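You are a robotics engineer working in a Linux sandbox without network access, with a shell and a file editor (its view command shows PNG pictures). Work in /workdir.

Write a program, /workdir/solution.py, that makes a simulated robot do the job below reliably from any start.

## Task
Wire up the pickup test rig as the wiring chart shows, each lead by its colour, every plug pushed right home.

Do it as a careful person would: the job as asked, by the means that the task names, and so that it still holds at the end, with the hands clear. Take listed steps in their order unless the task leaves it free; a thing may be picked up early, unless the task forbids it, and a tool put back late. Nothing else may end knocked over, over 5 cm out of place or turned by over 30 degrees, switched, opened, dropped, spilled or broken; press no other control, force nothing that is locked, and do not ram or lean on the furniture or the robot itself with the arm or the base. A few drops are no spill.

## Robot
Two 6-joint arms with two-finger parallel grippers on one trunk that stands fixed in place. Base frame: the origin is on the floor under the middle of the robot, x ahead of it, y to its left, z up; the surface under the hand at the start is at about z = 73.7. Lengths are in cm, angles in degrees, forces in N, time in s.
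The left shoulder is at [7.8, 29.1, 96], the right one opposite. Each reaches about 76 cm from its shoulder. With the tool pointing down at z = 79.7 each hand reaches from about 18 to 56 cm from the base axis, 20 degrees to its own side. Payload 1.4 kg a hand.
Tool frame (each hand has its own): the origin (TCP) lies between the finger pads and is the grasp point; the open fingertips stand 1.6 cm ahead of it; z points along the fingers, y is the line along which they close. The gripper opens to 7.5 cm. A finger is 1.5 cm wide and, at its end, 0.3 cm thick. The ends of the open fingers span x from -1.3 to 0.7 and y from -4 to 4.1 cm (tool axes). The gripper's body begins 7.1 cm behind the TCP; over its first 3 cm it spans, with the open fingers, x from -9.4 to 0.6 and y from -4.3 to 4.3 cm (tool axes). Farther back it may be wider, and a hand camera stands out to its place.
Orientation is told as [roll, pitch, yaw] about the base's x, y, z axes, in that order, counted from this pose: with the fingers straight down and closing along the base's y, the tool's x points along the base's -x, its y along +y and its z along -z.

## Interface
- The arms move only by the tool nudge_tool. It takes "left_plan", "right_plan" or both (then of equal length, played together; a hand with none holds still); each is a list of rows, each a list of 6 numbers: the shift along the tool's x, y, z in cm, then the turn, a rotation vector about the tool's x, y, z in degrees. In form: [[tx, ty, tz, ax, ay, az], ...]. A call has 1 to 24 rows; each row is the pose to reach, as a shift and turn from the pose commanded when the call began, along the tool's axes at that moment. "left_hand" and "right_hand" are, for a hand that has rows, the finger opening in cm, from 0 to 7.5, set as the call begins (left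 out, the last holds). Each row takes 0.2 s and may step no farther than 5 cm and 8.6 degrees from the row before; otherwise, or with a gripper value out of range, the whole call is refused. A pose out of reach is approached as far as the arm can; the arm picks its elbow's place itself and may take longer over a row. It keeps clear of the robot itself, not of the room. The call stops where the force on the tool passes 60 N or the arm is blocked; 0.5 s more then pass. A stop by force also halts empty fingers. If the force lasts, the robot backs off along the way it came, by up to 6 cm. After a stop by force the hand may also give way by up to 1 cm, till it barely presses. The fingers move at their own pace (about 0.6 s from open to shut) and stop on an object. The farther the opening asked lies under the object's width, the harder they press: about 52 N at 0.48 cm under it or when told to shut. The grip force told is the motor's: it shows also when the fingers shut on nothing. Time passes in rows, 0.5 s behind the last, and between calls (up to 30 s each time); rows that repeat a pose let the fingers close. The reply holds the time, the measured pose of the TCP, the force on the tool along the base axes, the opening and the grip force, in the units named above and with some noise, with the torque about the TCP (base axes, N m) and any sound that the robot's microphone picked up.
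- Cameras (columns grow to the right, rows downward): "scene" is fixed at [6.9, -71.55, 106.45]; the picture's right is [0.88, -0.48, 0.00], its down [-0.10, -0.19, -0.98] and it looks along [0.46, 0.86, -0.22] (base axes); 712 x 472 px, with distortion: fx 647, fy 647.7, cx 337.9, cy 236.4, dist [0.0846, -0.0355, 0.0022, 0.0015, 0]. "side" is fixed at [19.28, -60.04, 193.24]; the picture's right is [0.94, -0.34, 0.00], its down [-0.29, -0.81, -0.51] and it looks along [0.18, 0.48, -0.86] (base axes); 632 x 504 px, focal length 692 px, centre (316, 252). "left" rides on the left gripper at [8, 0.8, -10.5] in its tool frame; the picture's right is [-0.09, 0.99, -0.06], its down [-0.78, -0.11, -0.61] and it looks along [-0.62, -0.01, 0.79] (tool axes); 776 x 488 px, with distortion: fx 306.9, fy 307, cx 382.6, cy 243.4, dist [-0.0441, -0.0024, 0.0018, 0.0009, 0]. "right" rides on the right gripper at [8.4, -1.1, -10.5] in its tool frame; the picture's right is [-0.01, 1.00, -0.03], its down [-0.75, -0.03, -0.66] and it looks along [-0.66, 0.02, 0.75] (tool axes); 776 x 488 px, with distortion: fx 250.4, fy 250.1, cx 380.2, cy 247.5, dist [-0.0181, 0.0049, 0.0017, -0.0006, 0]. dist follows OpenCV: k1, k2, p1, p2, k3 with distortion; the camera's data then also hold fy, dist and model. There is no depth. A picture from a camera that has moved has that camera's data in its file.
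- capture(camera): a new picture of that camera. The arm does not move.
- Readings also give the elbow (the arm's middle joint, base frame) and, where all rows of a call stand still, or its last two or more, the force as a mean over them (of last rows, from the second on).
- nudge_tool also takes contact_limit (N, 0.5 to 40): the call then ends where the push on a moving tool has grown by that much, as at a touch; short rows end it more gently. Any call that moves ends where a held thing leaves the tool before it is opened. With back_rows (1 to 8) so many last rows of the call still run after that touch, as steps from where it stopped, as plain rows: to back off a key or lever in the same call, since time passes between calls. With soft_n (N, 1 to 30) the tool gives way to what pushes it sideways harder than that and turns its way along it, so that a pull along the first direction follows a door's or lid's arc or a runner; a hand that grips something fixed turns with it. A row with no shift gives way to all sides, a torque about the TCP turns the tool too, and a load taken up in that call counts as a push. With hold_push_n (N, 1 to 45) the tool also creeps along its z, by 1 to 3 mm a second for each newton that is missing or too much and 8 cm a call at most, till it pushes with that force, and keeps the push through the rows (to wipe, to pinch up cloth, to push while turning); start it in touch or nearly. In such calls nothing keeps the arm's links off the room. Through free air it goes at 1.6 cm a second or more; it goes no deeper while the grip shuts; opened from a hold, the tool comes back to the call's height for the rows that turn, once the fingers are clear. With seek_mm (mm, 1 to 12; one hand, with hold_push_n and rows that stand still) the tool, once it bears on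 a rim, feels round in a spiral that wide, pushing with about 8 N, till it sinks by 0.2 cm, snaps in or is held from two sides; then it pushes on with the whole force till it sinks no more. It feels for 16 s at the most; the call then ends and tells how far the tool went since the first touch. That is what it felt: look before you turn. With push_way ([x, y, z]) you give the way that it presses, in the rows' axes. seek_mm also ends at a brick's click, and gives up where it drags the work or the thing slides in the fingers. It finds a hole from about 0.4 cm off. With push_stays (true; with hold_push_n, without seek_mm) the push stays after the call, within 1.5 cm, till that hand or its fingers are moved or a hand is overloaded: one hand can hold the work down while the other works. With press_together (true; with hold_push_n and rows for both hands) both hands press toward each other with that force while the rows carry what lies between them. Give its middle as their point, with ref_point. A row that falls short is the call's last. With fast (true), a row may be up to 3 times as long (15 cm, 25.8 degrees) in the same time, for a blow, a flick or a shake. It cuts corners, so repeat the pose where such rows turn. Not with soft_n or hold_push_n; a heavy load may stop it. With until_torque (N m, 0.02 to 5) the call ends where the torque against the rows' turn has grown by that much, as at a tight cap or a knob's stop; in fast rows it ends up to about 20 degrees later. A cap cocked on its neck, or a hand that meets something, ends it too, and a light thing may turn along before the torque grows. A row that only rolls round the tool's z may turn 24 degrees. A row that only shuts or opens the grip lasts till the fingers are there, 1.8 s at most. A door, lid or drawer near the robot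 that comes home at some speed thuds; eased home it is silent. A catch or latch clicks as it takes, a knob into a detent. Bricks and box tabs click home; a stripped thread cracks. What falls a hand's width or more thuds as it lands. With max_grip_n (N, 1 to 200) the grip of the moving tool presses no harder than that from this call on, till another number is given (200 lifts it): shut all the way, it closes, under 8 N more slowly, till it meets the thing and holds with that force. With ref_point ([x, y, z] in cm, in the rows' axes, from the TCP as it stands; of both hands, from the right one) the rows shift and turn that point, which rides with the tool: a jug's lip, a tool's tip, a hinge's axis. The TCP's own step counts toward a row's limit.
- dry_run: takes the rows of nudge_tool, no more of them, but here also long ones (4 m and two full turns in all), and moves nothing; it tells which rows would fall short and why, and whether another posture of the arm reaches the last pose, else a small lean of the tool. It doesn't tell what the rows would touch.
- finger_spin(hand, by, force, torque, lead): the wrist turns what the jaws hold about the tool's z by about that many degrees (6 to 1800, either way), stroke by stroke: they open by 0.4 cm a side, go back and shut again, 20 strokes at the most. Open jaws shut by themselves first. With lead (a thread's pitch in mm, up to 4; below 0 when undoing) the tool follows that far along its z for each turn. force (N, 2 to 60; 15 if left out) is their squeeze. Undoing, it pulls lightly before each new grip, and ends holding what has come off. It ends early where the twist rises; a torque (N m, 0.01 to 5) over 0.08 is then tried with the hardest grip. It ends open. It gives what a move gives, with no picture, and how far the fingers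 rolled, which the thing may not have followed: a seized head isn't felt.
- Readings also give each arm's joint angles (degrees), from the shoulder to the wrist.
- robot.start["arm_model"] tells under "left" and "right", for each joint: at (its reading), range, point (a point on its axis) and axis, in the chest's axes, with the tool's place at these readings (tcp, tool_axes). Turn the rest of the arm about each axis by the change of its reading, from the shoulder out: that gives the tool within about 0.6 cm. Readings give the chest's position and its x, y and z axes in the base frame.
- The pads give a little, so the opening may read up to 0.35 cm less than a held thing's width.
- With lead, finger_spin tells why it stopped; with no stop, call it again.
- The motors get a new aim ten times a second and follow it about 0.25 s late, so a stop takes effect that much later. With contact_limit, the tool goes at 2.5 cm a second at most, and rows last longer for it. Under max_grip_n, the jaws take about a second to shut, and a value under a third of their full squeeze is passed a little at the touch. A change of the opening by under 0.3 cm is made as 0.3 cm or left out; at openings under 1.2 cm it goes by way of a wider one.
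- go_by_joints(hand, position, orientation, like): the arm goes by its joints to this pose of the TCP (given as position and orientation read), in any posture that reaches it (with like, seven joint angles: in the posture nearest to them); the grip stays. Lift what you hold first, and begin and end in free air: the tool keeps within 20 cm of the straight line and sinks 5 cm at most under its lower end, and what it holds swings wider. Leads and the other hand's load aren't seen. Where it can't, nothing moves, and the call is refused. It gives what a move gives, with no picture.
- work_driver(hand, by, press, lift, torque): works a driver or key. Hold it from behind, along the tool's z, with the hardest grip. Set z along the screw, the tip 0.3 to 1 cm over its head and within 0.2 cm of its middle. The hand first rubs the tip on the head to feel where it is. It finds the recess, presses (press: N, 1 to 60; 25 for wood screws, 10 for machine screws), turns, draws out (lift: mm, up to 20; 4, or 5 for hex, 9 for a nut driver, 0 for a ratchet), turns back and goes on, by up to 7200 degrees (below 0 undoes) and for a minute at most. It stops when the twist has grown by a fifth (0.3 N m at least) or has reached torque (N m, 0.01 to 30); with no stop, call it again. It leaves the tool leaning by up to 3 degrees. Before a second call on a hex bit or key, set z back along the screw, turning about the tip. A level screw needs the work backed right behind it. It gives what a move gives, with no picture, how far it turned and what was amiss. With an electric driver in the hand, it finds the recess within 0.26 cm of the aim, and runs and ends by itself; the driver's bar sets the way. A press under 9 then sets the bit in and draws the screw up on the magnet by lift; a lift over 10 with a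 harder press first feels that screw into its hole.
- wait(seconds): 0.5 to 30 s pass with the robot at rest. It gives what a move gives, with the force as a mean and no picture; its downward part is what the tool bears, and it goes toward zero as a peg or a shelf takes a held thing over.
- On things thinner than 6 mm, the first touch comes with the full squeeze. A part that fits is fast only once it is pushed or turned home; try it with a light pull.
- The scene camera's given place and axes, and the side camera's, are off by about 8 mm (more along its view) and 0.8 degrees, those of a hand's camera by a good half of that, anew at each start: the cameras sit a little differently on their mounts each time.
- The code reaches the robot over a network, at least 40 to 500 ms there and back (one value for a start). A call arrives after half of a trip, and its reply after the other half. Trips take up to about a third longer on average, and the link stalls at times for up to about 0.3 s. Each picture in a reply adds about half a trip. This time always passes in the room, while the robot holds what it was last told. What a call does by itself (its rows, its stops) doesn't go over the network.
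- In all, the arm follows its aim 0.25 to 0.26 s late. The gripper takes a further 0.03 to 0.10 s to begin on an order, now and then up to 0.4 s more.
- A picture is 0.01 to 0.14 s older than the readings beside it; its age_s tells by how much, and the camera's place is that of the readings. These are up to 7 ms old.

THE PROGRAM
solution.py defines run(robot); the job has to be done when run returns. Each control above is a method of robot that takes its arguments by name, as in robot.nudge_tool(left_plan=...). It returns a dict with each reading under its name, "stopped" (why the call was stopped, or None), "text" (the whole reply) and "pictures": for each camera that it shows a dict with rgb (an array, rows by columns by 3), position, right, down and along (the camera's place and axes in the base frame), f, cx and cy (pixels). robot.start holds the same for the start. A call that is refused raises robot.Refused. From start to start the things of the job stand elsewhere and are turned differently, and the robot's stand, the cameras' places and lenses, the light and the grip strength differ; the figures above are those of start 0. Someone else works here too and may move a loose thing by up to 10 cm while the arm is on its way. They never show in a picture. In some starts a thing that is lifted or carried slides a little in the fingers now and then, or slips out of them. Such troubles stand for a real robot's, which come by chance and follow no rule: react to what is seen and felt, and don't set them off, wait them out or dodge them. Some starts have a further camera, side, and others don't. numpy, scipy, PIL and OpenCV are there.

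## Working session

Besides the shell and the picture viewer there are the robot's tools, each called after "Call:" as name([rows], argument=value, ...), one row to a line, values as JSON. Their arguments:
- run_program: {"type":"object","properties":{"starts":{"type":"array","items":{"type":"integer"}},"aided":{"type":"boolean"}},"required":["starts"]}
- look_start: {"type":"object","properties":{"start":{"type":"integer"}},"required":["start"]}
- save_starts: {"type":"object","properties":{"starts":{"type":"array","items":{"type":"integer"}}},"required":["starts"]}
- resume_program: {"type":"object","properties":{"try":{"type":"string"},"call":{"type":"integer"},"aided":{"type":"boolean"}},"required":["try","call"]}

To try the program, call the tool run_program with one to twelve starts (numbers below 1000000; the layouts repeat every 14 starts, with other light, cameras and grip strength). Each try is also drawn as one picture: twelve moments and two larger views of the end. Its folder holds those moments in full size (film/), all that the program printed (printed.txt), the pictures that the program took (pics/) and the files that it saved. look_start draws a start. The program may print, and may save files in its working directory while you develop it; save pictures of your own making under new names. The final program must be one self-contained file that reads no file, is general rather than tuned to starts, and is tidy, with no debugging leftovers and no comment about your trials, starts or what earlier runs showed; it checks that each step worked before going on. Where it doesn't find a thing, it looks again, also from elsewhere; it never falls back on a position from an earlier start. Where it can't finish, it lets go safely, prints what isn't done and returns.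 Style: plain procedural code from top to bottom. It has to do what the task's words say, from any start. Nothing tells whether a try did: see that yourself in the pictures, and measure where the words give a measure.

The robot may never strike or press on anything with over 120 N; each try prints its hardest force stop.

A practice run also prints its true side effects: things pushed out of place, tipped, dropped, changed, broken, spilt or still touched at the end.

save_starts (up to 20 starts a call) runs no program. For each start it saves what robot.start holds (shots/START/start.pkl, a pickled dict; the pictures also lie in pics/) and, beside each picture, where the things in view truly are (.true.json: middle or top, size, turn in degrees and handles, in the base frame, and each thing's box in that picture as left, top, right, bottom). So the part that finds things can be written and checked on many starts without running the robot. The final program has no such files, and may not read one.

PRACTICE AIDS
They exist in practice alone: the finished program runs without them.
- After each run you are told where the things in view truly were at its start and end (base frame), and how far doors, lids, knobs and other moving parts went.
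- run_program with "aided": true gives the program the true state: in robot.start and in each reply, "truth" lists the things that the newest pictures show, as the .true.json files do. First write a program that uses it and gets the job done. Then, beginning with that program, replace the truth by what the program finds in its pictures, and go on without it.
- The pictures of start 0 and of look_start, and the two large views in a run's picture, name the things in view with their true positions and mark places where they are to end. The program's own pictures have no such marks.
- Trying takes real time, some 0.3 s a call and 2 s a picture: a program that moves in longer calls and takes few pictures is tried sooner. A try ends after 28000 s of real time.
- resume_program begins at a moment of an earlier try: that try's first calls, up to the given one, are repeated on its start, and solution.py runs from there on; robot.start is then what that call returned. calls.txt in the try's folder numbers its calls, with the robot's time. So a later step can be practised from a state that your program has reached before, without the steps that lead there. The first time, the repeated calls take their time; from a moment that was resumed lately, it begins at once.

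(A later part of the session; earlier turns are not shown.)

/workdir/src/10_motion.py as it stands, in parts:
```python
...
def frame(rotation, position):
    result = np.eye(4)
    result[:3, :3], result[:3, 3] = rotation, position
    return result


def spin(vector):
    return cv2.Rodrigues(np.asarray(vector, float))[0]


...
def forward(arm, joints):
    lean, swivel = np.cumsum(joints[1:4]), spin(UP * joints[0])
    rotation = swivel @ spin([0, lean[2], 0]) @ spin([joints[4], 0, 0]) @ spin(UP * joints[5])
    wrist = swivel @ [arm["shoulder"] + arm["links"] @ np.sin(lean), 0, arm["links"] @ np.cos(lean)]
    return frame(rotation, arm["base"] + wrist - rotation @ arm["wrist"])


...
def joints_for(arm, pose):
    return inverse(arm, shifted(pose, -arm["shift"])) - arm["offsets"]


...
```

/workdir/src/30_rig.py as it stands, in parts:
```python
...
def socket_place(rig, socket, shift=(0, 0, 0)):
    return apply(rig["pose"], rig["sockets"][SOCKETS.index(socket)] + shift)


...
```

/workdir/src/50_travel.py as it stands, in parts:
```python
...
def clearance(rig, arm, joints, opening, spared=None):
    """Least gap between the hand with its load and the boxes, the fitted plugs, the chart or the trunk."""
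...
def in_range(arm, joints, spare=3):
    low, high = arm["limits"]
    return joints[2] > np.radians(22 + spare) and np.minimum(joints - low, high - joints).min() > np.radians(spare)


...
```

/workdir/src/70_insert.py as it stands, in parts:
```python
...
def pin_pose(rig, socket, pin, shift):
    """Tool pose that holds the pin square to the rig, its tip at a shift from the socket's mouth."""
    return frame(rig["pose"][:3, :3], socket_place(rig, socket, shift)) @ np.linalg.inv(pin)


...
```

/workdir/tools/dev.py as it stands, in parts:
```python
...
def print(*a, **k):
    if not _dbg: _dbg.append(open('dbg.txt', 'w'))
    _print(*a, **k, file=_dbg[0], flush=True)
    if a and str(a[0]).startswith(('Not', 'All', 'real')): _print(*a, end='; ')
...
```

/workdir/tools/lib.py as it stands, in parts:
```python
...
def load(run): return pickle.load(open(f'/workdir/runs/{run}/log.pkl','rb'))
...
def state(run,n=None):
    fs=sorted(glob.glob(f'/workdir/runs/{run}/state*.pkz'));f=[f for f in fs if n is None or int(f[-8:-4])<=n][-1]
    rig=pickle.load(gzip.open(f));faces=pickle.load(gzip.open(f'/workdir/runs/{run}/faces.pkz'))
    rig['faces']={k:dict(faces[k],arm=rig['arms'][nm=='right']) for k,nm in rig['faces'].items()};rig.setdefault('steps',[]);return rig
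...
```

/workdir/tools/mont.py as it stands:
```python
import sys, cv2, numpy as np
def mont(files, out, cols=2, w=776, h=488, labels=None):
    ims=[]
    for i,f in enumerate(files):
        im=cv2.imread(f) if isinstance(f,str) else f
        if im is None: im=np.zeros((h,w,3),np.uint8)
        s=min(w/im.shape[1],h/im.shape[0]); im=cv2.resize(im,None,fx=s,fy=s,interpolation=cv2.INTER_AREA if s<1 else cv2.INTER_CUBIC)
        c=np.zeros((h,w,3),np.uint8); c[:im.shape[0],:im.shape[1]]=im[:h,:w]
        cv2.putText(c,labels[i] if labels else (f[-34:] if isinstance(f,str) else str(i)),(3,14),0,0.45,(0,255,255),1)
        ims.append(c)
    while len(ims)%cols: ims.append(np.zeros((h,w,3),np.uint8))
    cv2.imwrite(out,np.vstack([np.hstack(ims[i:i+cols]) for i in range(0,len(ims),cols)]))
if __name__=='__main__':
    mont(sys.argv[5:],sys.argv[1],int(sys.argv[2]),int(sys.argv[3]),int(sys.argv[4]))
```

```bash
cd /workdir && cat tools/dev.py tools/build.py tools/ed.py tools/steps.py tools/lib.py tools/pics.py tools/gaptest.py
```

```text
# ---- development harness
import pickle as _pk, time as _tm, traceback as _tb
np.set_printoptions(suppress=True, linewidth=200, precision=2)
_T0 = _tm.time(); LIMIT = 3600
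class _Log:
    def __init__(s, robot):
        s.r = robot; s.Refused = robot.Refused; s.start = robot.start; s.log = [('start', {}, s.strip(robot.start))]; s.last = robot.start
        s.truth = robot.start.get('truth', [])
    def __getstate__(s): return {}
    def strip(s, r):
        r = dict(r); r['pictures'] = {c: {k: (cv2.imencode('.png', v)[1] if k == 'rgb' else v) for k, v in p.items()} for c, p in r.get('pictures', {}).items() if c in ('left', 'right')}; return r
    def call(s, n, kw):
        if _tm.time() - _T0 > LIMIT: raise TimeoutError
        r = getattr(s.r, n)(**kw); s.log.append((n, kw, s.strip(r))); s.last = r
        if 'truth' in r: s.truth = r['truth']
        return r
    def nudge_tool(s, **kw): return s.call('nudge_tool', kw)
    def capture(s, **kw): return s.call('capture', kw)
    def dry_run(s, **kw): return s.call('dry_run', kw)
    def go_by_joints(s, **kw): return s.call('go_by_joints', kw)
    def wait(s, **kw): return s.call('wait', kw)
_run = run
_print = print
_dbg = []
def print(*a, **k):
    if not _dbg: _dbg.append(open('dbg.txt', 'w'))
    _print(*a, **k, file=_dbg[0], flush=True)
    if a and str(a[0]).startswith(('Not', 'All', 'real')): _print(*a, end='; ')
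def run(robot):
    global ROBOT
    ROBOT = _Log(robot); t = _tm.time()
    try: _run(ROBOT)
    except Exception: print(_tb.format_exc()); _print('CRASH', _tb.format_exc().split('\n')[-2])
    finally:
        _pk.dump(ROBOT.log, open('log.pkl', 'wb')); print('real %.0f s, cpu %.0f s, calls %d' % (_tm.time() - t, _tm.process_time(), len(ROBOT.log)))
def _true(colour, near):
    T = [t for t in ROBOT.truth if t['name'] == colour + ' jack plug']
    if not T: return ''
    t = min(T, key=lambda t: np.linalg.norm(np.array(t['centre']) - near)); return 'TRUE %s %.0f %.0f' % (t['centre'], t['yaw'] + 90, t['tilt'])
_cur = {}
def DEBUG(what, *a):
    n = len(ROBOT.log) - 1 + (RESUME[1] if RESUME else 0)
    if what == 'seen': print('  seen', a[0]['colour'], a[0]['place'], '%.0f s%.2f' % (np.degrees(a[0]['yaw']), a[0]['score']), '#%d' % n)
    if what == 'grip': print('  grip', {k: round(float(v), 2) for k, v in a[0].items() if k != 'kind'}, _true(a[1]['colour'], a[1]['place']))
    if what == 'plan':
        s = a[0]; print(' plan', s['arm']['name'], s['plug']['place'], 'tilt', s['grip']['tilt'], 'rev', s['grip']['reversed'], '->', ('DRAG%.0f' % s['at']['behind'] if 'behind' in s['at'] else '') + ('roll%d' % s['grip']['roll'] if s['grip']['roll'] else ''), s.get('socket') or (s['spot']['place'][:2], round(np.degrees(s['spot']['yaw']))), 'cost %.0f' % s['cost'], 'cpu %.0f' % _tm.process_time())
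    if what == 'held': _cur['c'] = a[0]
    if what == 'pin':
        d = np.linalg.inv(a[3]) @ a[4]; print('  pin #%d' % n, 'tip', d[:3, 3], 'pitch %.1f' % np.degrees(np.arcsin(d[2, 0])), a[2][-1].get('sure'), _true(_cur['c'], socket_place(a[0], a[1], (-5, 0, 0)))); ROBOT.log[-1][1]['pin'] = (_cur['c'], a[1], a[3], a[4])
    if what == 'gap': _cur['c'] = a[2]; print('  gap', a[1], a[3] and round(a[3], 2), np.round(a[4].get('score', 0), 2), a[4].get('agree'), '#%d' % n, _true(a[2], socket_place(a[0], a[1], (-1, 0, 0)))); ROBOT.log[-1][1]['gap'] = (a[2], a[1])
    if what == 'tip': print('   NO MATCH' if a[5] else '   tip', a[2], a[3].get('agree'), 'err', a[3]['arm']['error'], '#%d' % n, _true(_cur['c'], socket_place(a[0], a[1], (-3, 0, 0)))); ROBOT.log[-1][1]['note'] = ('tip', _cur['c'], a[4], a[1], a[2])
    if what == 'push': print('    push %.0f reached %.2f' % a[2:4], a[4], a[5]['force'], a[5]['opening'], _true(_cur['c'], socket_place(a[0], a[1], (-2, 0, 0))))
    if what in ('step', 'end'):
        print('\n== %s' % what, a[1:], '#%d' % n, 't', [r[2]['time_s'] for r in ROBOT.log if 'time_s' in r[2]][-1], 'cpu %.0f' % _tm.process_time())
        rig = dict(a[0], bulky=None, loose=[dict(p, flat=None) for p in a[0]['loose']])
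        import gzip
        faces = rig['faces']; rig['faces'] = {k: f['arm']['name'] for k, f in faces.items()}
        if 'f' not in _cur:
            _cur['f'] = 1
            with gzip.open('faces.pkz', 'wb', 1) as f: _pk.dump({k: dict(f, arm=None) for k, f in faces.items()}, f)
        for arm in rig['arms']: arm['robot'] = None
        with gzip.open('state%04d.pkz' % n, 'wb', 1) as f: _pk.dump(rig, f)
        for arm in rig['arms']: arm['robot'] = ROBOT
    if what == 'resume':
        import gzip
        import base64
        rig, faces = [_pk.loads(gzip.decompress(base64.b64decode(b))) for b in BLOBS]
        for arm in rig['arms']: arm['robot'] = a[0]
        rig['faces'] = {k: dict(faces[k], arm=rig['arms'][nm == 'right']) for k, nm in rig['faces'].items()}
        return rig
_make_arm = make_arm
def make_arm(robot, name): return {} if RESUME else _make_arm(robot, name)
import sys,glob,re
s=''.join(open(f).read() for f in sorted(glob.glob('/workdir/src/[0-9]*.py')))
if sys.argv[1:]==['final']:
    s=''.join(l for l in s.splitlines(True) if not l.rstrip().endswith('#D')).replace('RESUME or ','')
else:
    s+=open('/workdir/tools/dev.py').read()+'RESUME = %r\n'%((sys.argv[1],int(sys.argv[2])) if len(sys.argv)>2 else None,)
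    if len(sys.argv)>2:
        import base64
        s+='BLOBS = %r\n'%[base64.b64encode(open('/workdir/runs/%s/%s'%(sys.argv[1],f),'rb').read()) for f in ('state%04d.pkz'%int(sys.argv[2]),'faces.pkz')]
    if len(sys.argv) in(2,4): s+=open(sys.argv[-1]).read()
open('/workdir/solution.py','w').write(s);compile(s,'solution.py','exec');print(len(s.splitlines()),'lines')
def sub(f,a,b):
    import glob
    f=glob.glob('/workdir/src/%s*'%f)[0] if f[0].isdigit() else '/workdir/tools/'+f
    s=open(f).read(); assert a in s,(f,a); open(f,'w').write(s.replace(a,b))
def fn(f,name,new):
    import glob,re
    f=glob.glob('/workdir/src/%s*'%f)[0];s=open(f).read();a=s.index('def %s('%name);m=re.search(r'\n\n\n(?=\S)|\n*\Z',s[a:]);open(f,'w').write(s[:a]+new.strip('\n')+s[a+m.start():])
import sys,re,glob
args=[a for a in sys.argv[1:] if not a.startswith('-')];odd='-o' in sys.argv
for run in [r for a in args for r in sorted(glob.glob(f'/workdir/runs/{a}'+('' if '_' in a else '_*')))]:
    txt=open(f'{run}/dbg.txt').read();B=txt.split('\n== ')[1:];print(run.split('/')[-1],len(B),'steps', 'SURVEY:'+' '.join(set(re.findall('NO ROUTE|SHORT',txt.split('\n== ')[0]))))
    for blk in B:
        L=blk.split('\n');m=re.match(r"(\w+) \('?(\w*)'?,? ?(\d*)\) #(\d+) t (\S+)",L[0]);o=[];f=None;bad=False
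        for l in L[1:]:
            if l.startswith(' plan'):
                g=re.match(r' plan (\w)\w+ \[ *(\S+) +(\S+).*?tilt (\S+) rev (\d) -> (.*) cost',l);to=re.sub(r' +',' ',re.sub(r'array|[()\[\],]|\.\d*','',g[6])).strip().replace(' ',',')
                o.append('%s(%.0f,%.0f)t%sr%s>%s'%(g[1],float(g[2]),float(g[3]),g[4],g[5],to));bad|='DRAG' in to
            elif l.startswith('  width'): o.append('w'+l.split()[1]);w=float(l.split()[1]);bad|=not(0.9<w<1.05 or 1.2<w<1.36)
            elif l.startswith('  pin'):
                bad|=any(x[0]=='p' for x in o);o.append('p%.0f'%float(l.split('pitch')[1].split()[0])+('/%d'%(int(l.split()[-1])-90) if 'TRUE' in l else ''))
            elif l.startswith('  hold'): bad|=any(x[0]=='h' for x in o);o.append('h'+re.sub(r'[() ]','',l[6:]))
            elif l.startswith('    push'):
                f=l.split()[1]
                if o[-1]=='snap': o[-1]+=f
            elif 'HEARD' in l: o.append(l.split('heard: ')[1][:-2]);bad|=o[-1]!='snap'
            elif l.startswith('  gap'):
                g=re.search(r' (None|[-\d.]+) \[? *([-\d.]+)',l);o.append('g%s(%s)'%(g[1],g[2][:3]));bad|=g[1]=='None'
            else:
                for k,v in (('NO ROUTE','NOROUTE'),('lost at','LOST'),('no plan','NOPLAN'),('left the tool','LEFT'),('blocked','BLOCK'),('SHORT','SHORT'),('    back','BACK'),('NO MATCH','NOMATCH'),('settled','settle'),('SETTLE','SETTLEREF'),('Error','ERROR'),('NOTE',l.strip()[:40])):
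                    if k in l:
                        bad=True
                        if o[-1:]!=[v]: o.append(v)
                        break
        if bad or not odd or (m[3] and int(m[3])>5): print(' ',m[2][:1],m[3],'#'+m[4],' '.join(o))
import pickle,sys,glob,cv2,numpy as np
sys.path.insert(0,'/workdir/tools')
from mont import mont
np.set_printoptions(suppress=True,linewidth=200,precision=2)
for _f in sorted(glob.glob('/workdir/src/[0-9]*.py')): exec(compile(open(_f).read(),_f,'exec'))
def dec(r):
    r=dict(r);r['pictures']={c:dict(p,rgb=cv2.imdecode(p['rgb'],1)) for c,p in r.get('pictures',{}).items()};return r
def load(run): return pickle.load(open(f'/workdir/runs/{run}/log.pkl','rb'))
def shots_of(L):
    out=[];last=L[0][2]
    for i,(n,kw,r) in enumerate(L):
        if n=='nudge_tool': last=r
        if n=='capture': out.append(dict(i=i,name=kw['camera'],rgb=dec(r)['pictures'][kw['camera']]['rgb'],reply=last,truth=r.get('truth')))
    return out
def show(ims,cols,w,h,labels=None,out='a'): mont([np.ascontiguousarray(i[...,::-1]) if i.ndim==3 else cv2.cvtColor(i,cv2.COLOR_GRAY2BGR) for i in ims],f'/workdir/view/{out}.png',cols,w,h,labels)
class Fake:
    def __init__(s,L): s.start=dec(L[0][2])
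import gzip,time,os
def DEBUG(*a): pass
def state(run,n=None):
    fs=sorted(glob.glob(f'/workdir/runs/{run}/state*.pkz'));f=[f for f in fs if n is None or int(f[-8:-4])<=n][-1]
    rig=pickle.load(gzip.open(f));faces=pickle.load(gzip.open(f'/workdir/runs/{run}/faces.pkz'))
    rig['faces']={k:dict(faces[k],arm=rig['arms'][nm=='right']) for k,nm in rig['faces'].items()};rig.setdefault('steps',[]);return rig
def view_at(rig,L,i):
    name=L[i][1]['camera'];arm=rig['arms'][name=='right'];r=next(r for n,k,r in L[i::-1] if name+'_position' in r)
    return dict(arm=arm,rgb=dec(L[i][2])['pictures'][name]['rgb'],joints=inverse(arm,read_pose(r,name)),opening=r[name+'_gripper_width'],truth=L[i][2].get('truth'))
exec(open('/workdir/tools/lib.py').read())
ims=[];lab=[]
for a in sys.argv[1:]:
    if '_' in a: L=load(a);run=a;continue
    i=next(i for i in range(int(a),len(L)) if L[i][0]=='capture');ims.append(list(dec(L[i][2])['pictures'].values())[0]['rgb'][::-1,::-1]);lab.append(f'{run} #{i}')
show(ims,2 if len(ims)<5 else 3,*((776,488) if len(ims)<5 else (560,352)),lab)
exec(open('/workdir/tools/lib.py').read())
R=[];N=[]
for d in [d for a in sys.argv[1:] for d in sorted(glob.glob(f'/workdir/runs/{a}_*'))]:
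    run=d.split('/')[-1];L=load(run);rig=state(run);rows=[]
    for i,(n,kw,r) in enumerate(L):
        if 'gap' not in kw: continue
        c,s=kw['gap'];v=view_at(rig,L,i);rig['plugged']={s:c};flatten(v,rig);g=see_gap(rig,s,v)
        T=[np.array(t['centre']) for t in v['truth'] or [] if t['name']==c+' jack plug']
        t=min([apply(np.linalg.inv(rig['pose']),t)-rig['sockets'][SOCKETS.index(s)] for t in T] or [np.full(3,9.)],key=np.linalg.norm)
        rows.append([run,i,s,g,*v['score'],t[0] if abs(t[2])<1.5 else None])
        k=SOCKETS.index(s)
        for o in SOCKETS[max(k-1,0):k+2]:
            cc=next((w[0] for w in WIRING if o in w),None)
            if cc and len(N)<150 and i%3==0 and abs(rig['sockets'][SOCKETS.index(o),1]-rig['sockets'][k,1])<7 and not any('jack' in t['name'] and np.linalg.norm(t['centre']-socket_place(rig,o))<3.3 for t in v['truth']) and not any(r[2]==o for r in rows):
                rig['plugged']={o:cc};see_gap(rig,o,v);N.append((round(min(v['score']),2),o,run,i))
    for r in rows:
        if r[6] is not None: r.append(max(q[6] for q in rows if q[2]==r[2] and q[6] is not None)-r[6])
    R+=rows
G=[r for r in R if len(r)>7 and r[3] is not None];e=np.array([r[3]-r[7] for r in G]);print(len(R),np.percentile(e,[0,1,5,50,95,99,100]))
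f=lambda r:[round(float(x),2) if isinstance(x,float) else x for x in r]
for r in sorted(R,key=lambda r:min(r[4:6]))[:6]+[G[k] for k in np.argsort(-abs(e+.08))[:4]]: print(f(r))
print(len(N),[f(n) for n in sorted(N)[::-1][:5]])
```

```bash
cd /workdir && ls; ls shots/0/pics; python3 - <<'E'
import cv2
a=cv2.imread('shots/0/pics/000_scene.png');print(a.shape)
cv2.imwrite('view/a.png',cv2.resize(a,None,fx=2,fy=2,interpolation=cv2.INTER_CUBIC))
E
python3 tools/steps.py 023_start5 | head -20; grep -n "gap INPUT" -B25 runs/023_start5/dbg.txt | sed -n 20,110p | cut -c1-170
```

```text
exp
pics
runs
shots
solution.py
src
start0
tools
view
000_left.json
000_left.png
000_left.true.json
000_right.json
000_right.png
000_right.true.json
000_scene.json
000_scene.png
000_scene.true.json
000_side.json
000_side.png
000_side.true.json
(472, 712, 3)
023_start5 20 steps SURVEY:
  w 0 #99 r(31,6)t0r0>39,-15,0 w1.29
  w 1 #128 r(35,13)t35r0>tuner,OUT w1.23 p9/3 g0.62(1.3) h57,-55,43 snap21 g-0.14(1.3)
  w 2 #204 r(38,-17)t0r0>36,-39,-30 w1.29
  w 3 #224 r(36,-39)t0r0>27,-27,75 w1.29
  w 4 #247 r(28,-27)t35r0>INPUT w1.29 p8/1 BACK p3/1 g1.22(1.3) h57,55,43 BLOCK settle g0.18(1.3) h57,45,37 g0.14(1.3) h45,-55,35 BLOCK settle g0.22(1.3)
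  b 0 #379 l(25,22)t-15r1>39,-10,15 w1.29
  b 1 #407 r(33,17)t35r0>selector,OUT w1.26 p2/3 g0.42(1.5) h61,-45,44 snap18 g-0.1(1.5)
  b 2 #485 r(40,-12)t35r0>IN w1.29 p-4/-1 g0.94(1.5) h57,-55,44 snap18 g-0.06(1.5)
  r 0 #542 l(29,36)t0r1>39,15,-90 w0.98
  r 1 #566 l(40,15)t35r0>NECK w0.98 p-2/-1 snap17 g-0.14(1.5)
  r 2 #610 l(28,30)t0r1>39,3,-105 w0.98
  r 3 #633 l(39,3)t35r0>A w0.98 p-2/-1 snap10 g-0.1(1.5)
  y 0 #676 r(40,-22)t35r0>B w0.98 p-1/1 snap16 g-0.06(1.6)
  y 1 #718 r(46,-25)t0r0>DRAG8,32,-10,-45 w0.17
  y 2 #737 l(37,-18)t35r0>MIDDLE w0.94 p2/2 snap17 g-0.14(1.5)
  g 0 #784 r(36,-6)t35r0>C w0.98 p-1/1 snap12 g-0.1(1.4)
  g 1 #825 l(29,-3)t0r1>41,27,60 w0.98
  g 2 #847 l(41,27)t35r0>BRIDGE w0.98 p-14/-12 g0.5(1.4) h57,55,44 snap15 g-0.1(1.5)
  c 0 #907 g0.22(1.3) h57,55,43 snap21 g-0.22(1.4) g-0.18(1.3) g-0.1(1.5) g-0.1(1.5) g-0.14(1.4) g-0.1(1.6) g-0.1(1.5) g-0.18(1.6) g-0.02(1.7) g-0.14(1.5)
153-    push 4 reached 2.17 [2.31 0.07 0.09] [-5.   0.7 -0.4] 1.26 TRUE [46.5, -38.8, 79.2] 175 88
154-    push 6 reached 2.35 [2.53 0.11 0.07] [-6.5  1.5  0.1] 1.26 TRUE [46.7, -38.8, 79.2] 175 88
155-    push 10 reached 2.59 [2.88 0.11 0.2 ] [-11.3   0.7  -2.4] 1.26 TRUE [46.9, -38.9, 79.2] 175 88
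156-    push 13 reached 2.61 [3.01 0.14 0.28] [-15.9   0.9  -0.6] 1.26 TRUE [46.9, -38.9, 79.2] 175 88
157-    push 16 reached 2.59 [3.1  0.16 0.33] [-23.7   0.9   1. ] 1.26 TRUE [46.9, -38.9, 79.2] 175 88
158-    push 17 reached 2.58 [3.11 0.15 0.33] [-22.4   2.    1.1] 1.26 TRUE [46.9, -38.9, 79.2] 175 88
159:  gap INPUT 1.22 [1.34 1.22] (30, 41) #313 TRUE [46.9, -38.9, 79.0] 175 91
160-  hold (57, 55, 43)
161-   tip [ 0.36 -2.98  1.73] (12, 41) err [ 0.07 -0.19 -0.14] #317 TRUE [46.9, -38.9, 79.0] 175 91
162-    push 0 reached 0.00 [ 1.8  -0.12  0.18] [-0.9  0.2  0.2] 1.29 TRUE [47.0, -38.9, 79.1] 174 90
163-    push 15 reached 0.00 [ 3.09 -0.23  0.41] [-15.1   1.5   0.4] 1.29 TRUE [48.0, -39.0, 79.1] 174 91
164-    push 18 reached 0.00 [ 3.16 -0.29  0.43] [-18.7   1.3   1.4] 1.29 TRUE [48.0, -39.0, 79.1] 175 91
165-    push 21 reached 0.00 [ 3.19 -0.26  0.46] [-21.3   2.1   0.7] 1.29 TRUE [48.0, -39.0, 79.0] 174 91
166-    push 24 reached 0.00 [ 3.23 -0.27  0.53] [-20.9   1.5  -0.7] 1.29 TRUE [48.0, -39.0, 79.0] 174 91
167-    push 27 reached 0.00 [ 3.28 -0.28  0.58] [-24.5   3.   -0.3] 1.29 TRUE [48.0, -39.0, 79.0] 174 91
168-    push 30 reached 0.00 [ 3.35 -0.27  0.62] [-27.7   2.9  -1. ] 1.29 TRUE [48.0, -39.0, 79.0] 174 91
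169-    push 33 reached 0.00 [ 3.43 -0.28  0.65] [-30.3   2.7   0.5] 1.29 TRUE [48.1, -39.0, 79.0] 174 91
170-    push 36 reached 0.00 [ 3.51 -0.29  0.7 ] [-34.4   4.3  -0.4] 1.29 TRUE [48.1, -39.0, 79.0] 175 91
171-    push 39 reached 0.00 [ 3.55 -0.29  0.74] [-35.6   3.5   0.4] 1.29 TRUE [48.1, -39.0, 79.0] 175 91
172-SHORT right stopped in row 2 (right hand): the arm was blocked; the commanded pose is now the measured one []
173-    push 42 reached 0.00 [ 2.85 -0.12  0.21] [-2.1 -0.2 -0.7] 1.29 TRUE [48.0, -39.0, 79.1] 175 90
174-  settled [-0.1   0.26 -0.21 -0.11 -0.04  0.26] None
175:  gap INPUT 0.18 [1.35 0.18] (28, 41) #336 TRUE [48.0, -39.0, 79.1] 175 90
176-  hold (57, 45, 37)
177-   tip [ 1.47 -2.65  2.4 ] (16, 41) err [ 0.08 -0.22 -0.14] #340 TRUE [48.0, -39.0, 79.1] 175 90
178-    push 0 reached 0.00 [ 2.61 -0.05  0.1 ] [-1.6 -1.1  0.1] 1.26 TRUE [48.0, -39.0, 79.1] 175 90
179-    push 15 reached 0.00 [ 2.92 -0.1   0.32] [-14.9   0.9   0.5] 1.26 TRUE [48.0, -39.0, 79.0] 175 91
180-    push 18 reached 0.00 [ 2.98 -0.11  0.41] [-20.1   0.8   0. ] 1.26 TRUE [48.0, -39.0, 79.0] 175 91
181-    push 21 reached 0.00 [ 3.03 -0.12  0.44] [-20.5   3.7   0.1] 1.26 TRUE [48.0, -39.0, 79.0] 175 91
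182-    push 24 reached 0.00 [ 3.11 -0.13  0.52] [-21.8   1.8  -0.4] 1.26 TRUE [48.0, -39.0, 79.0] 175 91
183-    push 27 reached 0.00 [ 3.16 -0.14  0.57] [-25.9   2.4   0.5] 1.26 TRUE [48.1, -39.0, 79.0] 175 91
184-    push 30 reached 0.00 [ 3.21 -0.15  0.61] [-28.9   3.2  -1.1] 1.26 TRUE [48.1, -39.0, 79.0] 175 91
185-    push 33 reached 0.00 [ 3.27 -0.15  0.63] [-30.6   3.5   0. ] 1.26 TRUE [48.1, -39.0, 79.0] 175 91
186-    push 36 reached 0.00 [ 3.36 -0.15  0.72] [-32.6   2.9  -1.2] 1.26 TRUE [48.1, -39.0, 79.0] 175 91
187-    push 37 reached 0.00 [ 3.38 -0.16  0.74] [-32.2   2.    0.8] 1.26 TRUE [48.1, -39.0, 79.0] 175 91
188:  gap INPUT 0.14 [1.31 0.14] (28, 41) #358 TRUE [48.0, -39.0, 79.1] 175 90
189-  hold (45, -55, 35)
190-   tip [1.33 2.88 1.98] (23, 41) err [ 0.12  0.09 -0.05] #362 TRUE [48.0, -39.0, 79.1] 175 90
191-    push 0 reached 0.00 [ 2.71 -0.08  0.03] [-1.4 -0.4  1.4] 1.29 TRUE [47.9, -39.0, 79.1] 174 91
192-    push 15 reached 0.00 [3.11 0.32 0.28] [-17.1   3.1   0. ] 1.29 TRUE [48.0, -39.0, 79.1] 174 91
193-    push 18 reached 0.00 [3.15 0.34 0.31] [-18.9   2.1  -0.7] 1.29 TRUE [48.0, -39.0, 79.1] 174 91
194-    push 21 reached 0.00 [3.23 0.38 0.37] [-21.6   2.2  -0.3] 1.29 TRUE [48.0, -39.0, 79.1] 174 91
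195-    push 24 reached 0.00 [3.32 0.42 0.4 ] [-24.3   3.5   0.2] 1.29 TRUE [48.0, -39.0, 79.0] 174 91
196-    push 27 reached 0.00 [3.4  0.45 0.47] [-29.4   3.2   0.8] 1.29 TRUE [48.1, -39.0, 79.0] 174 91
197-    push 30 reached 0.00 [3.45 0.46 0.49] [-30.1   3.8  -0.1] 1.29 TRUE [48.1, -39.0, 79.0] 174 91
198-    push 33 reached 0.00 [3.49 0.53 0.55] [-31.8   3.4   0.1] 1.29 TRUE [48.1, -39.0, 79.0] 174 91
199-SHORT right stopped in row 2 (right hand): the arm was blocked; the commanded pose is now the measured one []
200-    push 35 reached 0.00 [ 2.76 -0.02  0.07] [-1.   0.3  0.5] 1.29 TRUE [48.0, -39.0, 79.1] 174 90
201-  settled [ 0.02 -0.11 -0.01  0.08 -0.01  0.06] None
202:  gap INPUT 0.22 [1.39 0.22] (28, 41) #379 TRUE [48.0, -39.0, 79.1] 175 91
--
474-    down 0.1 [-0.11  0.13  0.29] [-1.8 -1.9  5. ]
475-    down 0.6 [-0.13  0.14  0.27] [-2.1 -0.8  9. ]
476-  width 0.98
477-  pin #874 tip [-0.72  0.   -0.57] pitch -13.9 (1.41, 0.71) TRUE [48.1, 26.5, 79.3] -23 78
478-   tip [-3.36  0.21 -0.39] (26, 41) err [0.05 0.16 0.09] #874 TRUE [48.1, 26.5, 79.3] -23 78
479-   tip [-3.45  0.29 -0.38] (28, 41) err [-0.05  0.23  0.1 ] #874 TRUE [48.1, 26.5, 79.3] -23 78
480-   tip [-0.78  0.    0.16] (24, 41) err [-0.09  0.17  0.01] #876 TRUE [50.8, 25.9, 79.1] -2 92
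481-   tip [-0.83  0.16 -0.08] (23, 41) err [-0.1   0.2   0.05] #878 TRUE [50.8, 26.1, 78.9] -2 92
482-   tip [-0.34 -0.04 -0.01] (23, 41) err [-0.09  0.22  0.04] #880 TRUE [51.2, 25.8, 78.9] -2 92
483-    push 0 reached 0.45 [0.45 0.01 0.04] [-0.8  0.1  0.9] 0.94 TRUE [52.0, 25.8, 79.0] -2 92
484-    push 2 reached 0.91 [0.96 0.04 0.1 ] [-2.2  0.1 -0.7] 0.94 TRUE [52.4, 25.8, 79.0] -2 92
485-    push 3 reached 1.41 [1.5  0.06 0.12] [-3.   1.2 -0.1] 0.94 TRUE [53.0, 25.8, 79.0] -2 92
486-    push 6 reached 1.37 [1.57 0.11 0.23] [-3.5  0.  -2.8] 0.94 TRUE [53.0, 25.8, 79.0] -2 92
487-    push 10 reached 1.42 [1.73 0.15 0.26] [-8.7  0.6 -0.6] 0.98 TRUE [53.1, 25.8, 79.0] -2 92
488-    push 14 reached 1.40 [ 1.82 -0.    0.36] [-11.9   2.6  -0.5] 0.98 TRUE [53.1, 25.8, 79.0] -2 92
489-    push 17 reached 1.38 [1.9  0.12 0.47] [-15.7   1.3  -1.1] 0.98 TRUE [53.1, 25.8, 79.0] -2 92
490-  gap BRIDGE 0.5 [1.46 0.5 ] (31, 41) #893 TRUE [53.1, 25.8, 79.0] -2 92
491-  hold (57, 55, 44)
492-   tip [-0.55 -2.82  1.87] (25, 41) err [ 0.15 -0.04 -0.11] #897 TRUE [53.1, 25.8, 79.0] -2 92
493-    push 0 reached 0.00 [ 0.99 -0.2   0.22] [-1.6 -0.2 -0.2] 0.98 TRUE [53.1, 25.8, 79.0] -4 91
494-  HEARD ['heard: snap']
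495-    push 15 reached 0.00 [ 1.78 -0.43  0.38] [-16.7   0.7   0.7] 0.98 TRUE [53.6, 25.8, 79.0] -4 91
496-  gap BRIDGE -0.1 [ 1.5 -0.1] (33, 41) #907 TRUE [53.6, 25.8, 79.0] -4 91
497-
498-== step ('check', 0) #907 t 1351.3 cpu 72
499:  gap INPUT 0.22 [1.36 0.22] (28, 41) #913 TRUE [48.0, -39.0, 79.1] 175 91
500-  hold (57, 55, 43)
501-   tip [ 1.45 -3.2   2.  ] (13, 41) err [ 0.08 -0.25 -0.1 ] #917 TRUE [48.0, -39.0, 79.1] 175 91
502-    push 0 reached 0.00 [ 2.56  0.06 -0.08] [-3.3 -0.8  2.8] 1.33 TRUE [47.9, -39.0, 79.0] 175 91
503-    push 15 reached 0.00 [ 2.82 -0.05  0.15] [-18.3   1.1   1.3] 1.33 TRUE [47.9, -39.0, 79.0] 175 91
504-    push 18 reached 0.00 [ 2.86 -0.03  0.21] [-19.8   1.3   2.2] 1.33 TRUE [48.0, -39.0, 79.0] 175 91
505-  HEARD ['heard: snap']
506-    push 21 reached 0.00 [ 3.23 -0.1   0.32] [-18.9   3.7  -1.2] 1.33 TRUE [48.3, -39.0, 79.1] 175 91
507-    push 24 reached 0.00 [ 3.26 -0.1   0.35] [-21.2   2.    0.7] 1.33 TRUE [48.3, -39.0, 79.1] 175 91
508:  gap INPUT -0.22 [ 1.42 -0.22] (28, 41) #930 TRUE [48.3, -39.0, 79.1] 175 90
```

View /workdir/view/a.png

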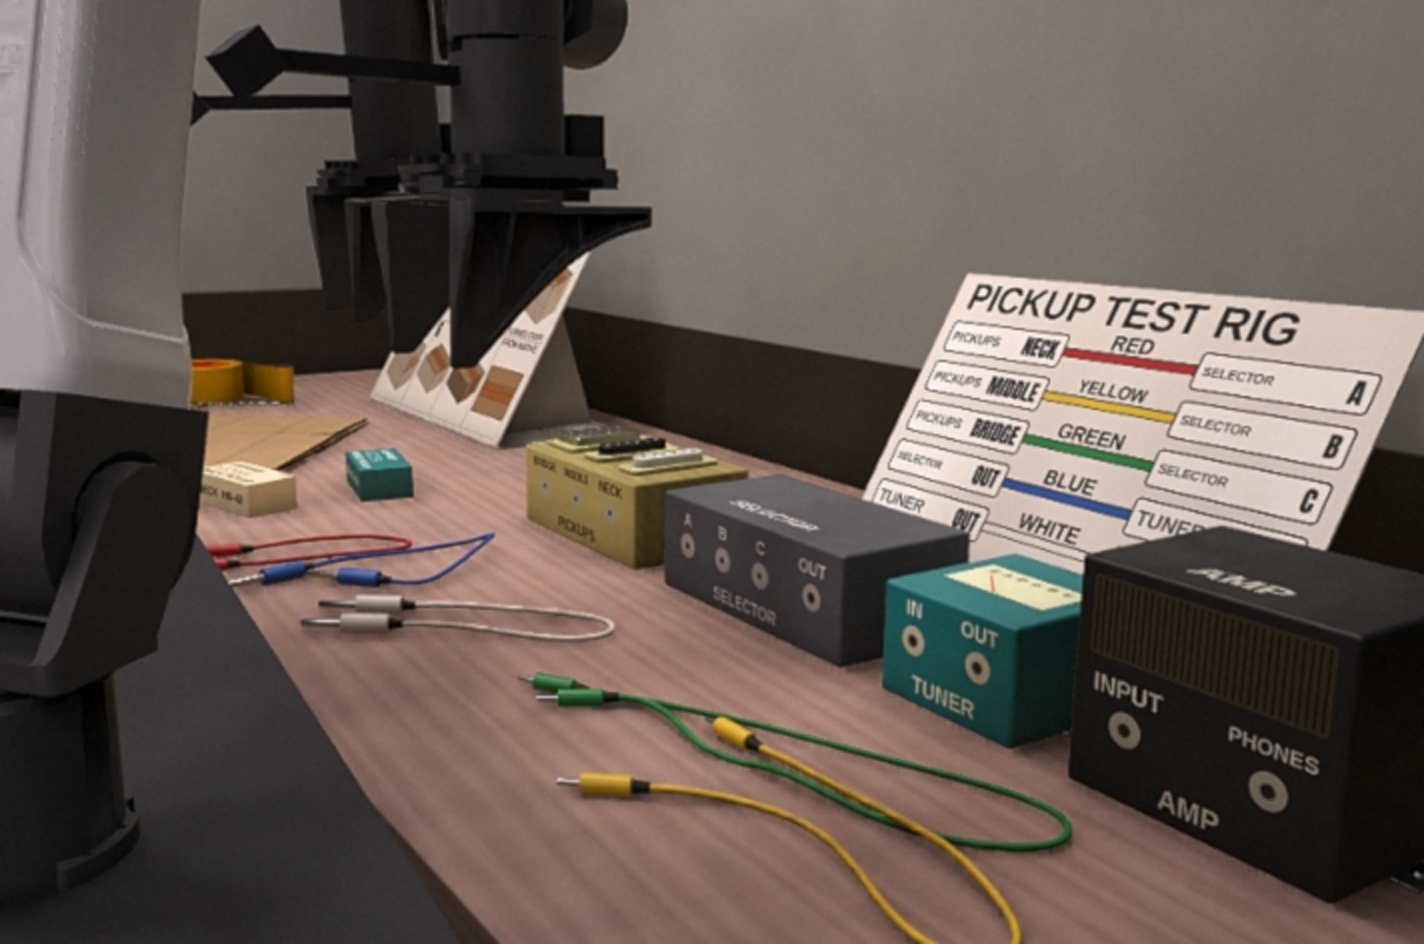

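```bash
cd /workdir && cat > tools/holds.py <<'E'
import sys,re,glob
for run in [r for a in sys.argv[1:] for r in sorted(glob.glob(f'/workdir/runs/{a}_*'))]:
    L=open(run+'/dbg.txt').read().split('\n');i=0
    while i<len(L):
        if L[i].startswith('  hold'):
            h=L[i][7:];o=[];j=i+1;last=None;first=None
            while j<len(L) and not L[j].startswith('  gap'):
                l=L[j];j+=1
                if 'HEARD' in l:o.append('S')
                if 'blocked' in l:o.append('B')
                m=re.match(r'    push (\d+) reached \S+ \[(.*?)\] \[(.*?)\] (\S+) TRUE \[(\S+),.*\] (\S+) (\S+)',l)
                if m:
                    p=[float(x) for x in m[2].split()]
                    if first is None:first=float(m[5]);o.append('(%.2f %.2f)'%(p[1],p[2]))
                    if m[5]!=last or o[-1]=='S':o.append('%s:%.1f'%(m[1],float(m[5])-first))
                    last=m[5]
            if j<len(L):
                s=re.match(r'  gap (.*?) (None|[-\d.]+) ',L[j])
                if s[1] in ('IN','INPUT','tuner OUT','selector OUT') or '-a' in sys.argv:print(run[-10:].replace('start',''),s[1][:5],h.replace(' ',''),' '.join(o),'g',s[2])
            i=j
        i+=1
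E
python3 tools/holds.py 022 023 | cut -c1-150
```

```text
022_0 selec (61,-45,44) (0.27 0.37) 0:0.0 18:0.1 24:0.2 S 27:1.1 g -0.06
022_0 IN (57,-55,44) (0.22 0.34) 0:0.0 15:0.1 21:0.8 24:0.9 S 27:1.0 30:1.1 g -0.02
022_0 INPUT (57,55,44) (-0.02 0.24) 0:0.0 15:0.1 S 21:1.1 g -0.14
022_1 IN (61,-45,44) (0.07 0.21) 0:0.0 15:0.1 30:0.4 33:1.0 S 36:1.1 g -0.02
022_1 selec (57,-35,44) (0.28 0.53) 0:0.0 15:0.1 27:0.8 S 30:1.1 g -0.06
022_1 tuner (61,-45,44) (0.18 0.34) 0:0.0 15:0.7 24:0.8 S 39:1.7 42:1.8 g -0.18
022_1 INPUT (52,-55,40) (0.28 0.29) 0:0.0 18:0.1 21:0.4 24:0.7 27:0.8 S 30:1.0 33:1.1 g -0.1
22_10 selec (57,-55,44) (0.35 0.35) 0:0.0 18:0.1 24:0.7 S 27:1.0 30:1.1 g -0.02
22_10 IN (57,-55,44) (0.16 0.35) 0:0.0 15:0.2 18:0.4 21:0.6 24:0.8 S 27:1.0 g 0.02
22_10 INPUT (57,55,44) (-0.23 0.27) 0:0.0 21:0.3 24:0.7 S 27:1.0 g -0.14
22_10 tuner (52,55,39) (-0.02 0.29) 0:0.0 15:0.1 18:0.2 21:0.3 24:0.8 S 27:1.1 g -0.14
022_8 selec (61,45,44) (-0.25 0.44) 0:0.0 15:0.1 24:0.2 S 27:1.1 g -0.18
022_8 IN (61,-20,44) (0.09 0.50) 0:0.0 18:0.1 S 30:1.1 g -0.06
022_8 tuner (61,-35,44) (0.17 0.35) 0:0.0 15:0.1 S 21:1.1 g -0.14
022_8 INPUT (61,-45,44) (0.08 0.27) 0:0.0 15:0.1 S 21:1.1 g -0.06
023_0 tuner (57,-55,44) (0.12 0.18) 0:0.0 15:0.1 S 21:1.1 g -0.14
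023_0 INPUT (57,55,44) (-0.14 0.24) 0:0.0 15:0.1 18:0.2 21:0.4 24:0.8 S 27:1.1 g -0.1
023_0 selec (61,-45,44) (0.33 0.42) 0:0.0 21:0.2 24:0.8 S 27:1.1 g -0.02
023_0 IN (57,-55,44) (0.20 0.27) 0:0.0 18:0.1 21:0.8 S 24:1.1 g -0.06
023_2 INPUT (57,-55,44) (0.11 0.14) 0:0.0 15:1.3 S 18:1.4 21:1.5 g -0.1
023_3 INPUT (52,55,39) (0.04 0.09) 0:0.0 15:0.1 21:0.4 24:0.6 27:0.8 S 30:1.1 g -0.14
023_3 tuner (57,-55,44) (0.11 0.13) 0:0.0 15:0.8 18:0.9 30:1.7 S 33:1.9 g -0.22
023_3 selec (57,-45,44) (0.22 0.34) 0:0.0 15:0.1 21:0.2 24:0.5 27:0.8 S 30:1.0 33:1.1 g -0.06
023_3 IN (61,-45,44) (0.19 0.33) 0:0.0 15:0.1 21:0.2 24:0.7 S 27:1.0 30:1.1 g -0.1
023_4 selec (61,-20,44) (0.08 0.34) 0:0.0 15:0.1 21:0.5 S 24:0.9 27:1.1 g -0.18
023_4 IN (61,-45,44) (0.29 0.37) 0:0.0 15:0.1 30:0.4 33:0.9 S 36:1.1 g -0.1
023_5 tuner (57,-55,43) (0.08 0.09) 0:0.0 15:0.4 18:0.7 S 21:0.9 g -0.14
023_5 INPUT (57,55,43) (-0.12 0.18) 0:0.0 15:1.0 33:1.1 B 42:1.0 g 0.18
023_5 INPUT (57,45,37) (-0.05 0.10) 0:0.0 27:0.1 g 0.14
023_5 INPUT (45,-55,35) (-0.08 0.03) 0:0.0 15:0.1 27:0.2 B 35:0.1 g 0.22
023_5 selec (61,-45,44) (0.28 0.39) 0:0.0 15:0.2 S 18:0.5 21:0.6 g -0.1
023_5 IN (57,-55,44) (0.17 0.19) 0:0.0 15:0.7 S 18:1.0 g -0.06
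023_5 INPUT (57,55,43) (0.06 -0.08) 0:0.0 18:0.1 S 21:0.4 g -0.22
023_6 INPUT (57,-55,44) (0.16 0.27) 0:0.0 S 15:0.9 g -0.1
023_7 tuner (57,-55,44) (0.14 0.10) 0:0.0 S 15:0.3 g -0.1
023_7 INPUT (52,-55,40) (0.06 0.08) 0:0.0 15:1.4 18:1.5 S 21:1.6 g -0.02
023_7 selec (61,-35,44) (0.17 0.28) 0:0.0 S 15:0.1 g -0.06
023_7 IN (61,-45,44) (0.25 0.30) 0:0.0 15:0.8 S 18:1.0 g -0.06
023_9 INPUT (52,-55,40) (0.11 0.21) 0:0.0 15:1.0 S 18:1.2 g -0.14
```

```bash
cd /workdir && cat > /tmp/t.py <<'E'
exec(open('/workdir/tools/lib.py').read())
import json
for s in range(14):
    T={}
    for f in glob.glob(f'shots/{s}/pics/*.true.json'):
        d=json.load(open(f))
        for t in (d if isinstance(d,list) else d.get('things',[])):
            T.setdefault(t['name'],[])
            if t.get('centre') not in T[t['name']]: T[t['name']].append(t.get('centre'))
    print(s,{k[:6]:[[round(x) for x in c[:2]] for c in v if c] for k,v in T.items() if any(w in k for w in('jack','amp','pickup b','tuner'))})
rig=state('023_start4');L=load('023_start4')
pins=[(i,kw['pin']) for i,(n,kw,r) in enumerate(L) if 'pin' in kw]
pin=[p for i,p in pins if p[0]=='blue'][0][2];print(pin)
for s in ('selector OUT','IN','tuner OUT','INPUT'):
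    arm=rig['faces'][s]['arm'];arm['load']=[pin[:3,3]];rig['plugged']={}
    o=[]
    for sh,p in (((-8.5,0,0),.45),((-6.5,0,0),0),((-6.5,0,0),.6),((-4,0,.5),.3),((-2.6,0,0),0),((-2.6,0,0),-.15),((-2.6,0,0),-.3)):
        j=joints_for(arm,pin_pose(rig,s,pin@frame(spin([0,-p,0]),np.zeros(3)),sh));o.append((round(float(clearance(rig,arm,j,1.3)),1),round(float((forward(arm,j)@arm['mount'])[0,3]),1),bool(in_range(arm,j,0))))
    print(s,socket_place(rig,s),o)
E
OMP_NUM_THREADS=1 python3 /tmp/t.py
```

```text
0 {'red ja': [[21, 38], [23, 42]], 'yellow': [[34, -13], [43, -11]], 'green ': [[37, -2], [37, 1]], 'blue j': [[31, 30], [25, 32]], 'white ': [[28, 18], [30, 22]]}
1 {'red ja': [[22, 38], [22, 43]], 'yellow': [[22, -1], [27, 5]], 'green ': [[23, -7], [36, -9]], 'blue j': [[22, 28], [30, 36]], 'white ': [[26, 18], [24, 24]], 'cream ': [[31, 59]]}
2 {'red ja': [[29, 44], [30, 52]], 'yellow': [[21, 4], [24, 6]], 'green ': [[27, -13], [26, -10]], 'blue j': [[18, 40], [21, 50]], 'white ': [[28, 28], [31, 33]]}
3 {'red ja': [[37, 43], [27, 43]], 'yellow': [[28, 3], [19, -1]], 'green ': [[34, -7], [41, -14]], 'blue j': [[20, 29], [26, 35]], 'white ': [[21, 13], [29, 20]], 'cream ': [[28, 60]]}
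4 {'red ja': [[26, 37], [26, 40]], 'yellow': [[22, -20], [28, -15]], 'green ': [[23, -2], [29, 3]], 'blue j': [[24, 29], [24, 35]], 'white ': [[28, 16], [25, 20]], 'cream ': [[31, 56]]}
5 {'red ja': [[26, 34], [29, 36]], 'yellow': [[40, -22], [43, -25]], 'green ': [[29, -3], [36, -6]], 'blue j': [[24, 22], [28, 27]], 'white ': [[30, 6], [34, 16]]}
6 {'red ja': [[16, 47], [18, 49]], 'yellow': [[33, -1], [34, -3]], 'green ': [[16, 6], [20, 12]], 'blue j': [[18, 36], [26, 39]], 'white ': [[23, 23], [21, 32]], 'cream ': [[27, 64]]}
7 {'red ja': [[20, 44], [24, 43]], 'yellow': [[28, 2], [32, 0]], 'green ': [[25, -6], [29, -6]], 'blue j': [[26, 27], [26, 34]], 'white ': [[27, 13], [30, 22]]}
8 {'red ja': [[28, 50], [26, 53]], 'yellow': [[30, 6], [33, 8]], 'green ': [[20, 12], [19, 6]], 'blue j': [[32, 42], [24, 46]], 'white ': [[25, 24], [23, 31]]}
9 {'red ja': [[28, 45], [20, 45]], 'yellow': [[31, -7], [34, -4]], 'green ': [[26, 9], [25, 5]], 'blue j': [[20, 31], [22, 39]], 'white ': [[27, 26], [28, 32]], 'teal p': [[41, 64]]}
10 {'red ja': [[31, 16], [31, 20]], 'yellow': [[33, -13], [36, -15]], 'green ': [[28, -31], [32, -31]], 'blue j': [[46, 25], [35, 34]], 'white ': [[40, 13], [42, 10]], 'cream ': [[38, 48]]}
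11 {'red ja': [[34, 44], [31, 48]], 'yellow': [[32, -2], [34, 0]], 'green ': [[22, -6], [28, -6]], 'blue j': [[24, 36], [20, 37]], 'white ': [[29, 17], [28, 23]]}
12 {'red ja': [[24, 44], [24, 46]], 'yellow': [[37, -7], [35, 0]], 'green ': [[25, -3], [28, 4]], 'blue j': [[19, 34], [26, 38]], 'white ': [[24, 25], [26, 30]]}
13 {'red ja': [[34, 51], [29, 51]], 'yellow': [[21, -9], [34, -4]], 'green ': [[23, 1], [27, 2]], 'blue j': [[21, 42], [21, 46]], 'white ': [[28, 29], [28, 38]]}
[[-0.81  0.   -0.59 -4.41]
 [ 0.    1.    0.    0.  ]
 [ 0.59  0.   -0.81  4.28]
 [ 0.    0.    0.    1.  ]]
selector OUT [45.38 -7.96 78.08] [(5.1, 22.5, True), (2.3, 21.0, True), (6.5, 26.4, True), (4.0, 25.4, True), (2.6, 24.8, True), (2.6, 24.4, True), (0.9, 24.4, True)]
IN [ 44.55 -17.89  78.08] [(4.3, 21.5, True), (1.3, 20.0, True), (6.5, 25.4, True), (4.0, 24.4, True), (2.6, 23.8, True), (2.6, 23.4, True), (0.9, 23.4, True)]
tuner OUT [ 44.11 -23.25  78.08] [(3.9, 21.0, True), (0.7, 19.4, True), (5.5, 24.9, True), (4.0, 23.9, True), (2.6, 23.2, True), (2.6, 22.9, True), (0.9, 22.9, True)]
INPUT [ 43.26 -33.48  78.08] [(3.3, 20.0, True), (-0.4, 18.3, True), (5.0, 23.9, True), (4.0, 22.8, True), (2.6, 22.2, True), (2.6, 21.8, True), (0.9, 21.8, True)]
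```

```bash
cd /workdir && python3 tools/steps.py 023_start3 | cut -c1-200; ls runs/023_start3 runs/023_start3/film | head -70 | tr '\n' ' '; cat > /tmp/t.py <<'E'
exec(open('/workdir/tools/lib.py').read())
L=load('023_start3');last=None
for i,(n,kw,r) in enumerate(L):
    T=[tuple(round(x) for x in t['centre']) for t in r.get('truth',[]) if t['name']=='yellow jack plug' and t['centre'][0]<24]
    if T and T!=last: print(i,T);last=T
E
python3 /tmp/t.py
```

```text
023_start3 40 steps SURVEY:
  w 0 #96 r(30,20)t-15r0>42,-22,-75 w1.29
  w 1 #129 r(43,-23)t35r0>INPUT w1.29 p-1/1 g0.94(1.4) h52,55,39 snap30 g-0.14(1.3)
  w 2 #198 r(35,-1)t35r0>tuner,OUT w1.29 p6/2 g1.5(1.1) h57,-55,44 snap33 g-0.22(1.1)
  b 0 #265 l(20,29)t-28r1>36,6,15 w1.29
  b 1 #294 r(37,6)t0r0>39,-3,-45 w1.29
  b 2 #319 r(39,-2)t35r0>selector,OUT w1.29 p-1/0 g1.02(1.6) h57,-45,44 snap30 g-0.06(1.5)
  b 3 #389 r(31,20)t35r0>IN LOST
  b 4 #400 r(31,20)t-28r1>36,4,-15 w1.29
  b 5 #433 r(37,4)t35r0>IN w1.29 p-0/1 g0.98(1.6) h61,-45,44 snap27 g-0.1(1.6)
  r 0 #497 l(37,42)t0r0>35,25,-90 w0.99
  r 1 #519 l(35,26)t35r0>NECK w0.99 p1/1 g0.38(1.6) h57,55,44 snap27 g-0.1(1.6)
  r 2 #581 l(23,41)t0r1>35,13,-105 w0.99
  r 3 #605 l(35,13)t35r0>A w0.99 p0/1 g0.38(1.5) h61,45,44 snap27 g-0.1(1.4)
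  y 0 #666 l(28,3)t0r1>35,9,30 w0.99
  y 1 #689 l(35,9)t35r0>B w0.99 p-7/-6 g0.38(1.6) h61,45,44 snap24 g-0.06(1.6)
  y 2 #748 l(29,1)t35r0>MIDDLE LOST
  y 3 #838 l(29,1)t0r0>38,31,0 LOST
  y 4 #909 l(29,1)t35r0>MIDDLE LOST
  y 5 #983 l(29,1)t0r1>33,28,60 LOST
  y 6 #1057 r(29,1)t0r1>36,10,-15 LOST
  y 7 #1133 l(29,1)t35r0>MIDDLE LOST
  y 8 #1212 l(29,1)t0r0>DRAG4,29,17,-90 w0.24
  y 9 #1306 NOPLAN
  g 0 #1428 l(33,-6)t0r1>35,4,45 w0.99
  g 1 #1452 l(35,4)t0r0>39,10,30 w0.99
  g 2 #1482 l(41,-13)t-15r0>32,9,45 w0.99
  g 3 #1511 l(32,10)t35r0>C w0.99 p-1/1 g0.46(1.4) h61,35,44 snap33 g0.02(1.4)
  g 4 #1572 l(39,10)t0r0>35,37,30 w0.99
  g 5 #1593 l(35,37)t35r0>BRIDGE w0.99 p-1/0 g0.42(1.5) h57,-55,44 snap27 g-0.1(1.5)
  c 0 #1652 g-0.22(1.1) g-0.22(1.2) g-0.1(1.6) g-0.1(1.6) g-0.1(1.0) g-0.14(1.5) g-0.22(1.0) g-0.14(1.5) g-0.1(1.4)
  y 0 #1684 l(28,13)t0r0>33,31,15 LOST
  y 1 #1833 NOPLAN
  c 0 #1964 g-0.14(1.1) g-0.14(1.0) g-0.06(0.8) g-0.1(1.1) g-0.1(0.8) g-0.14(1.6) g-0.18(1.0) g-0.14(1.5) g-0.1(1.4)
  y 0 #1997 l(28,13)t0r0>33,31,15 LOST
  y 1 #2135 l(29,12)t0r0>38,34,15 LOST
  y 2 #2195 r(29,12)t0r1>36,9,-15 LOST
  y 3 #2261 l(29,12)t0r0>30,27,45 LOST
  y 4 #2332 NOPLAN
  c 0 #2471 g-0.14(1.1) g-0.14(1.0) g-0.1(0.9) g-0.1(1.0) g-0.06(1.4) g-0.1(1.6) g-0.18(1.3) g-0.14(1.5) g-0.1(1.4)
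    #2506 
runs/023_start3: calls.txt dbg.txt faces.pkz film film.png log.pkl pics printed.txt solution.py state0096.pkz state0129.pkz state0198.pkz state0265.pkz state0294.pkz state0319.pkz state0389.pkz state0400.pkz state0433.pkz state0497.pkz state0519.pkz state0581.pkz state0605.pkz state0666.pkz state0689.pkz state0748.pkz state0838.pkz state0909.pkz state0983.pkz state1057.pkz state1133.pkz state1212.pkz state1306.pkz state1428.pkz state1452.pkz state1482.pkz state1511.pkz state1572.pkz state1593.pkz state1652.pkz state1684.pkz state1833.pkz state1964.pkz state1997.pkz state2135.pkz state2195.pkz state2261.pkz state2332.pkz state2471.pkz state2506.pkz  runs/023_start3/film: 00_0s.png 01_80s.png 02_182s.png 03_357s.png 04_683s.png 05_940s.png 06_1157s.png 07_1586s.png 08_2171s.png 09_2674s.png 10_3122s.png 11_3549s.png 0 [(19, -1, 74)]
680 [(18, -1, 74)]
682 [(18, 0, 74)]
684 [(17, 1, 74)]
685 [(17, 2, 74)]
686 [(16, 2, 74)]
687 [(15, -1, 68)]
706 [(15, -2, 68)]
716 [(15, -2, 67)]
1299 [(16, -2, 67)]
1301 [(16, -1, 68)]
1302 [(15, 1, 69)]
1304 [(15, 1, 68)]
1308 [(15, 3, 67)]
1481 [(15, 4, 67)]
```

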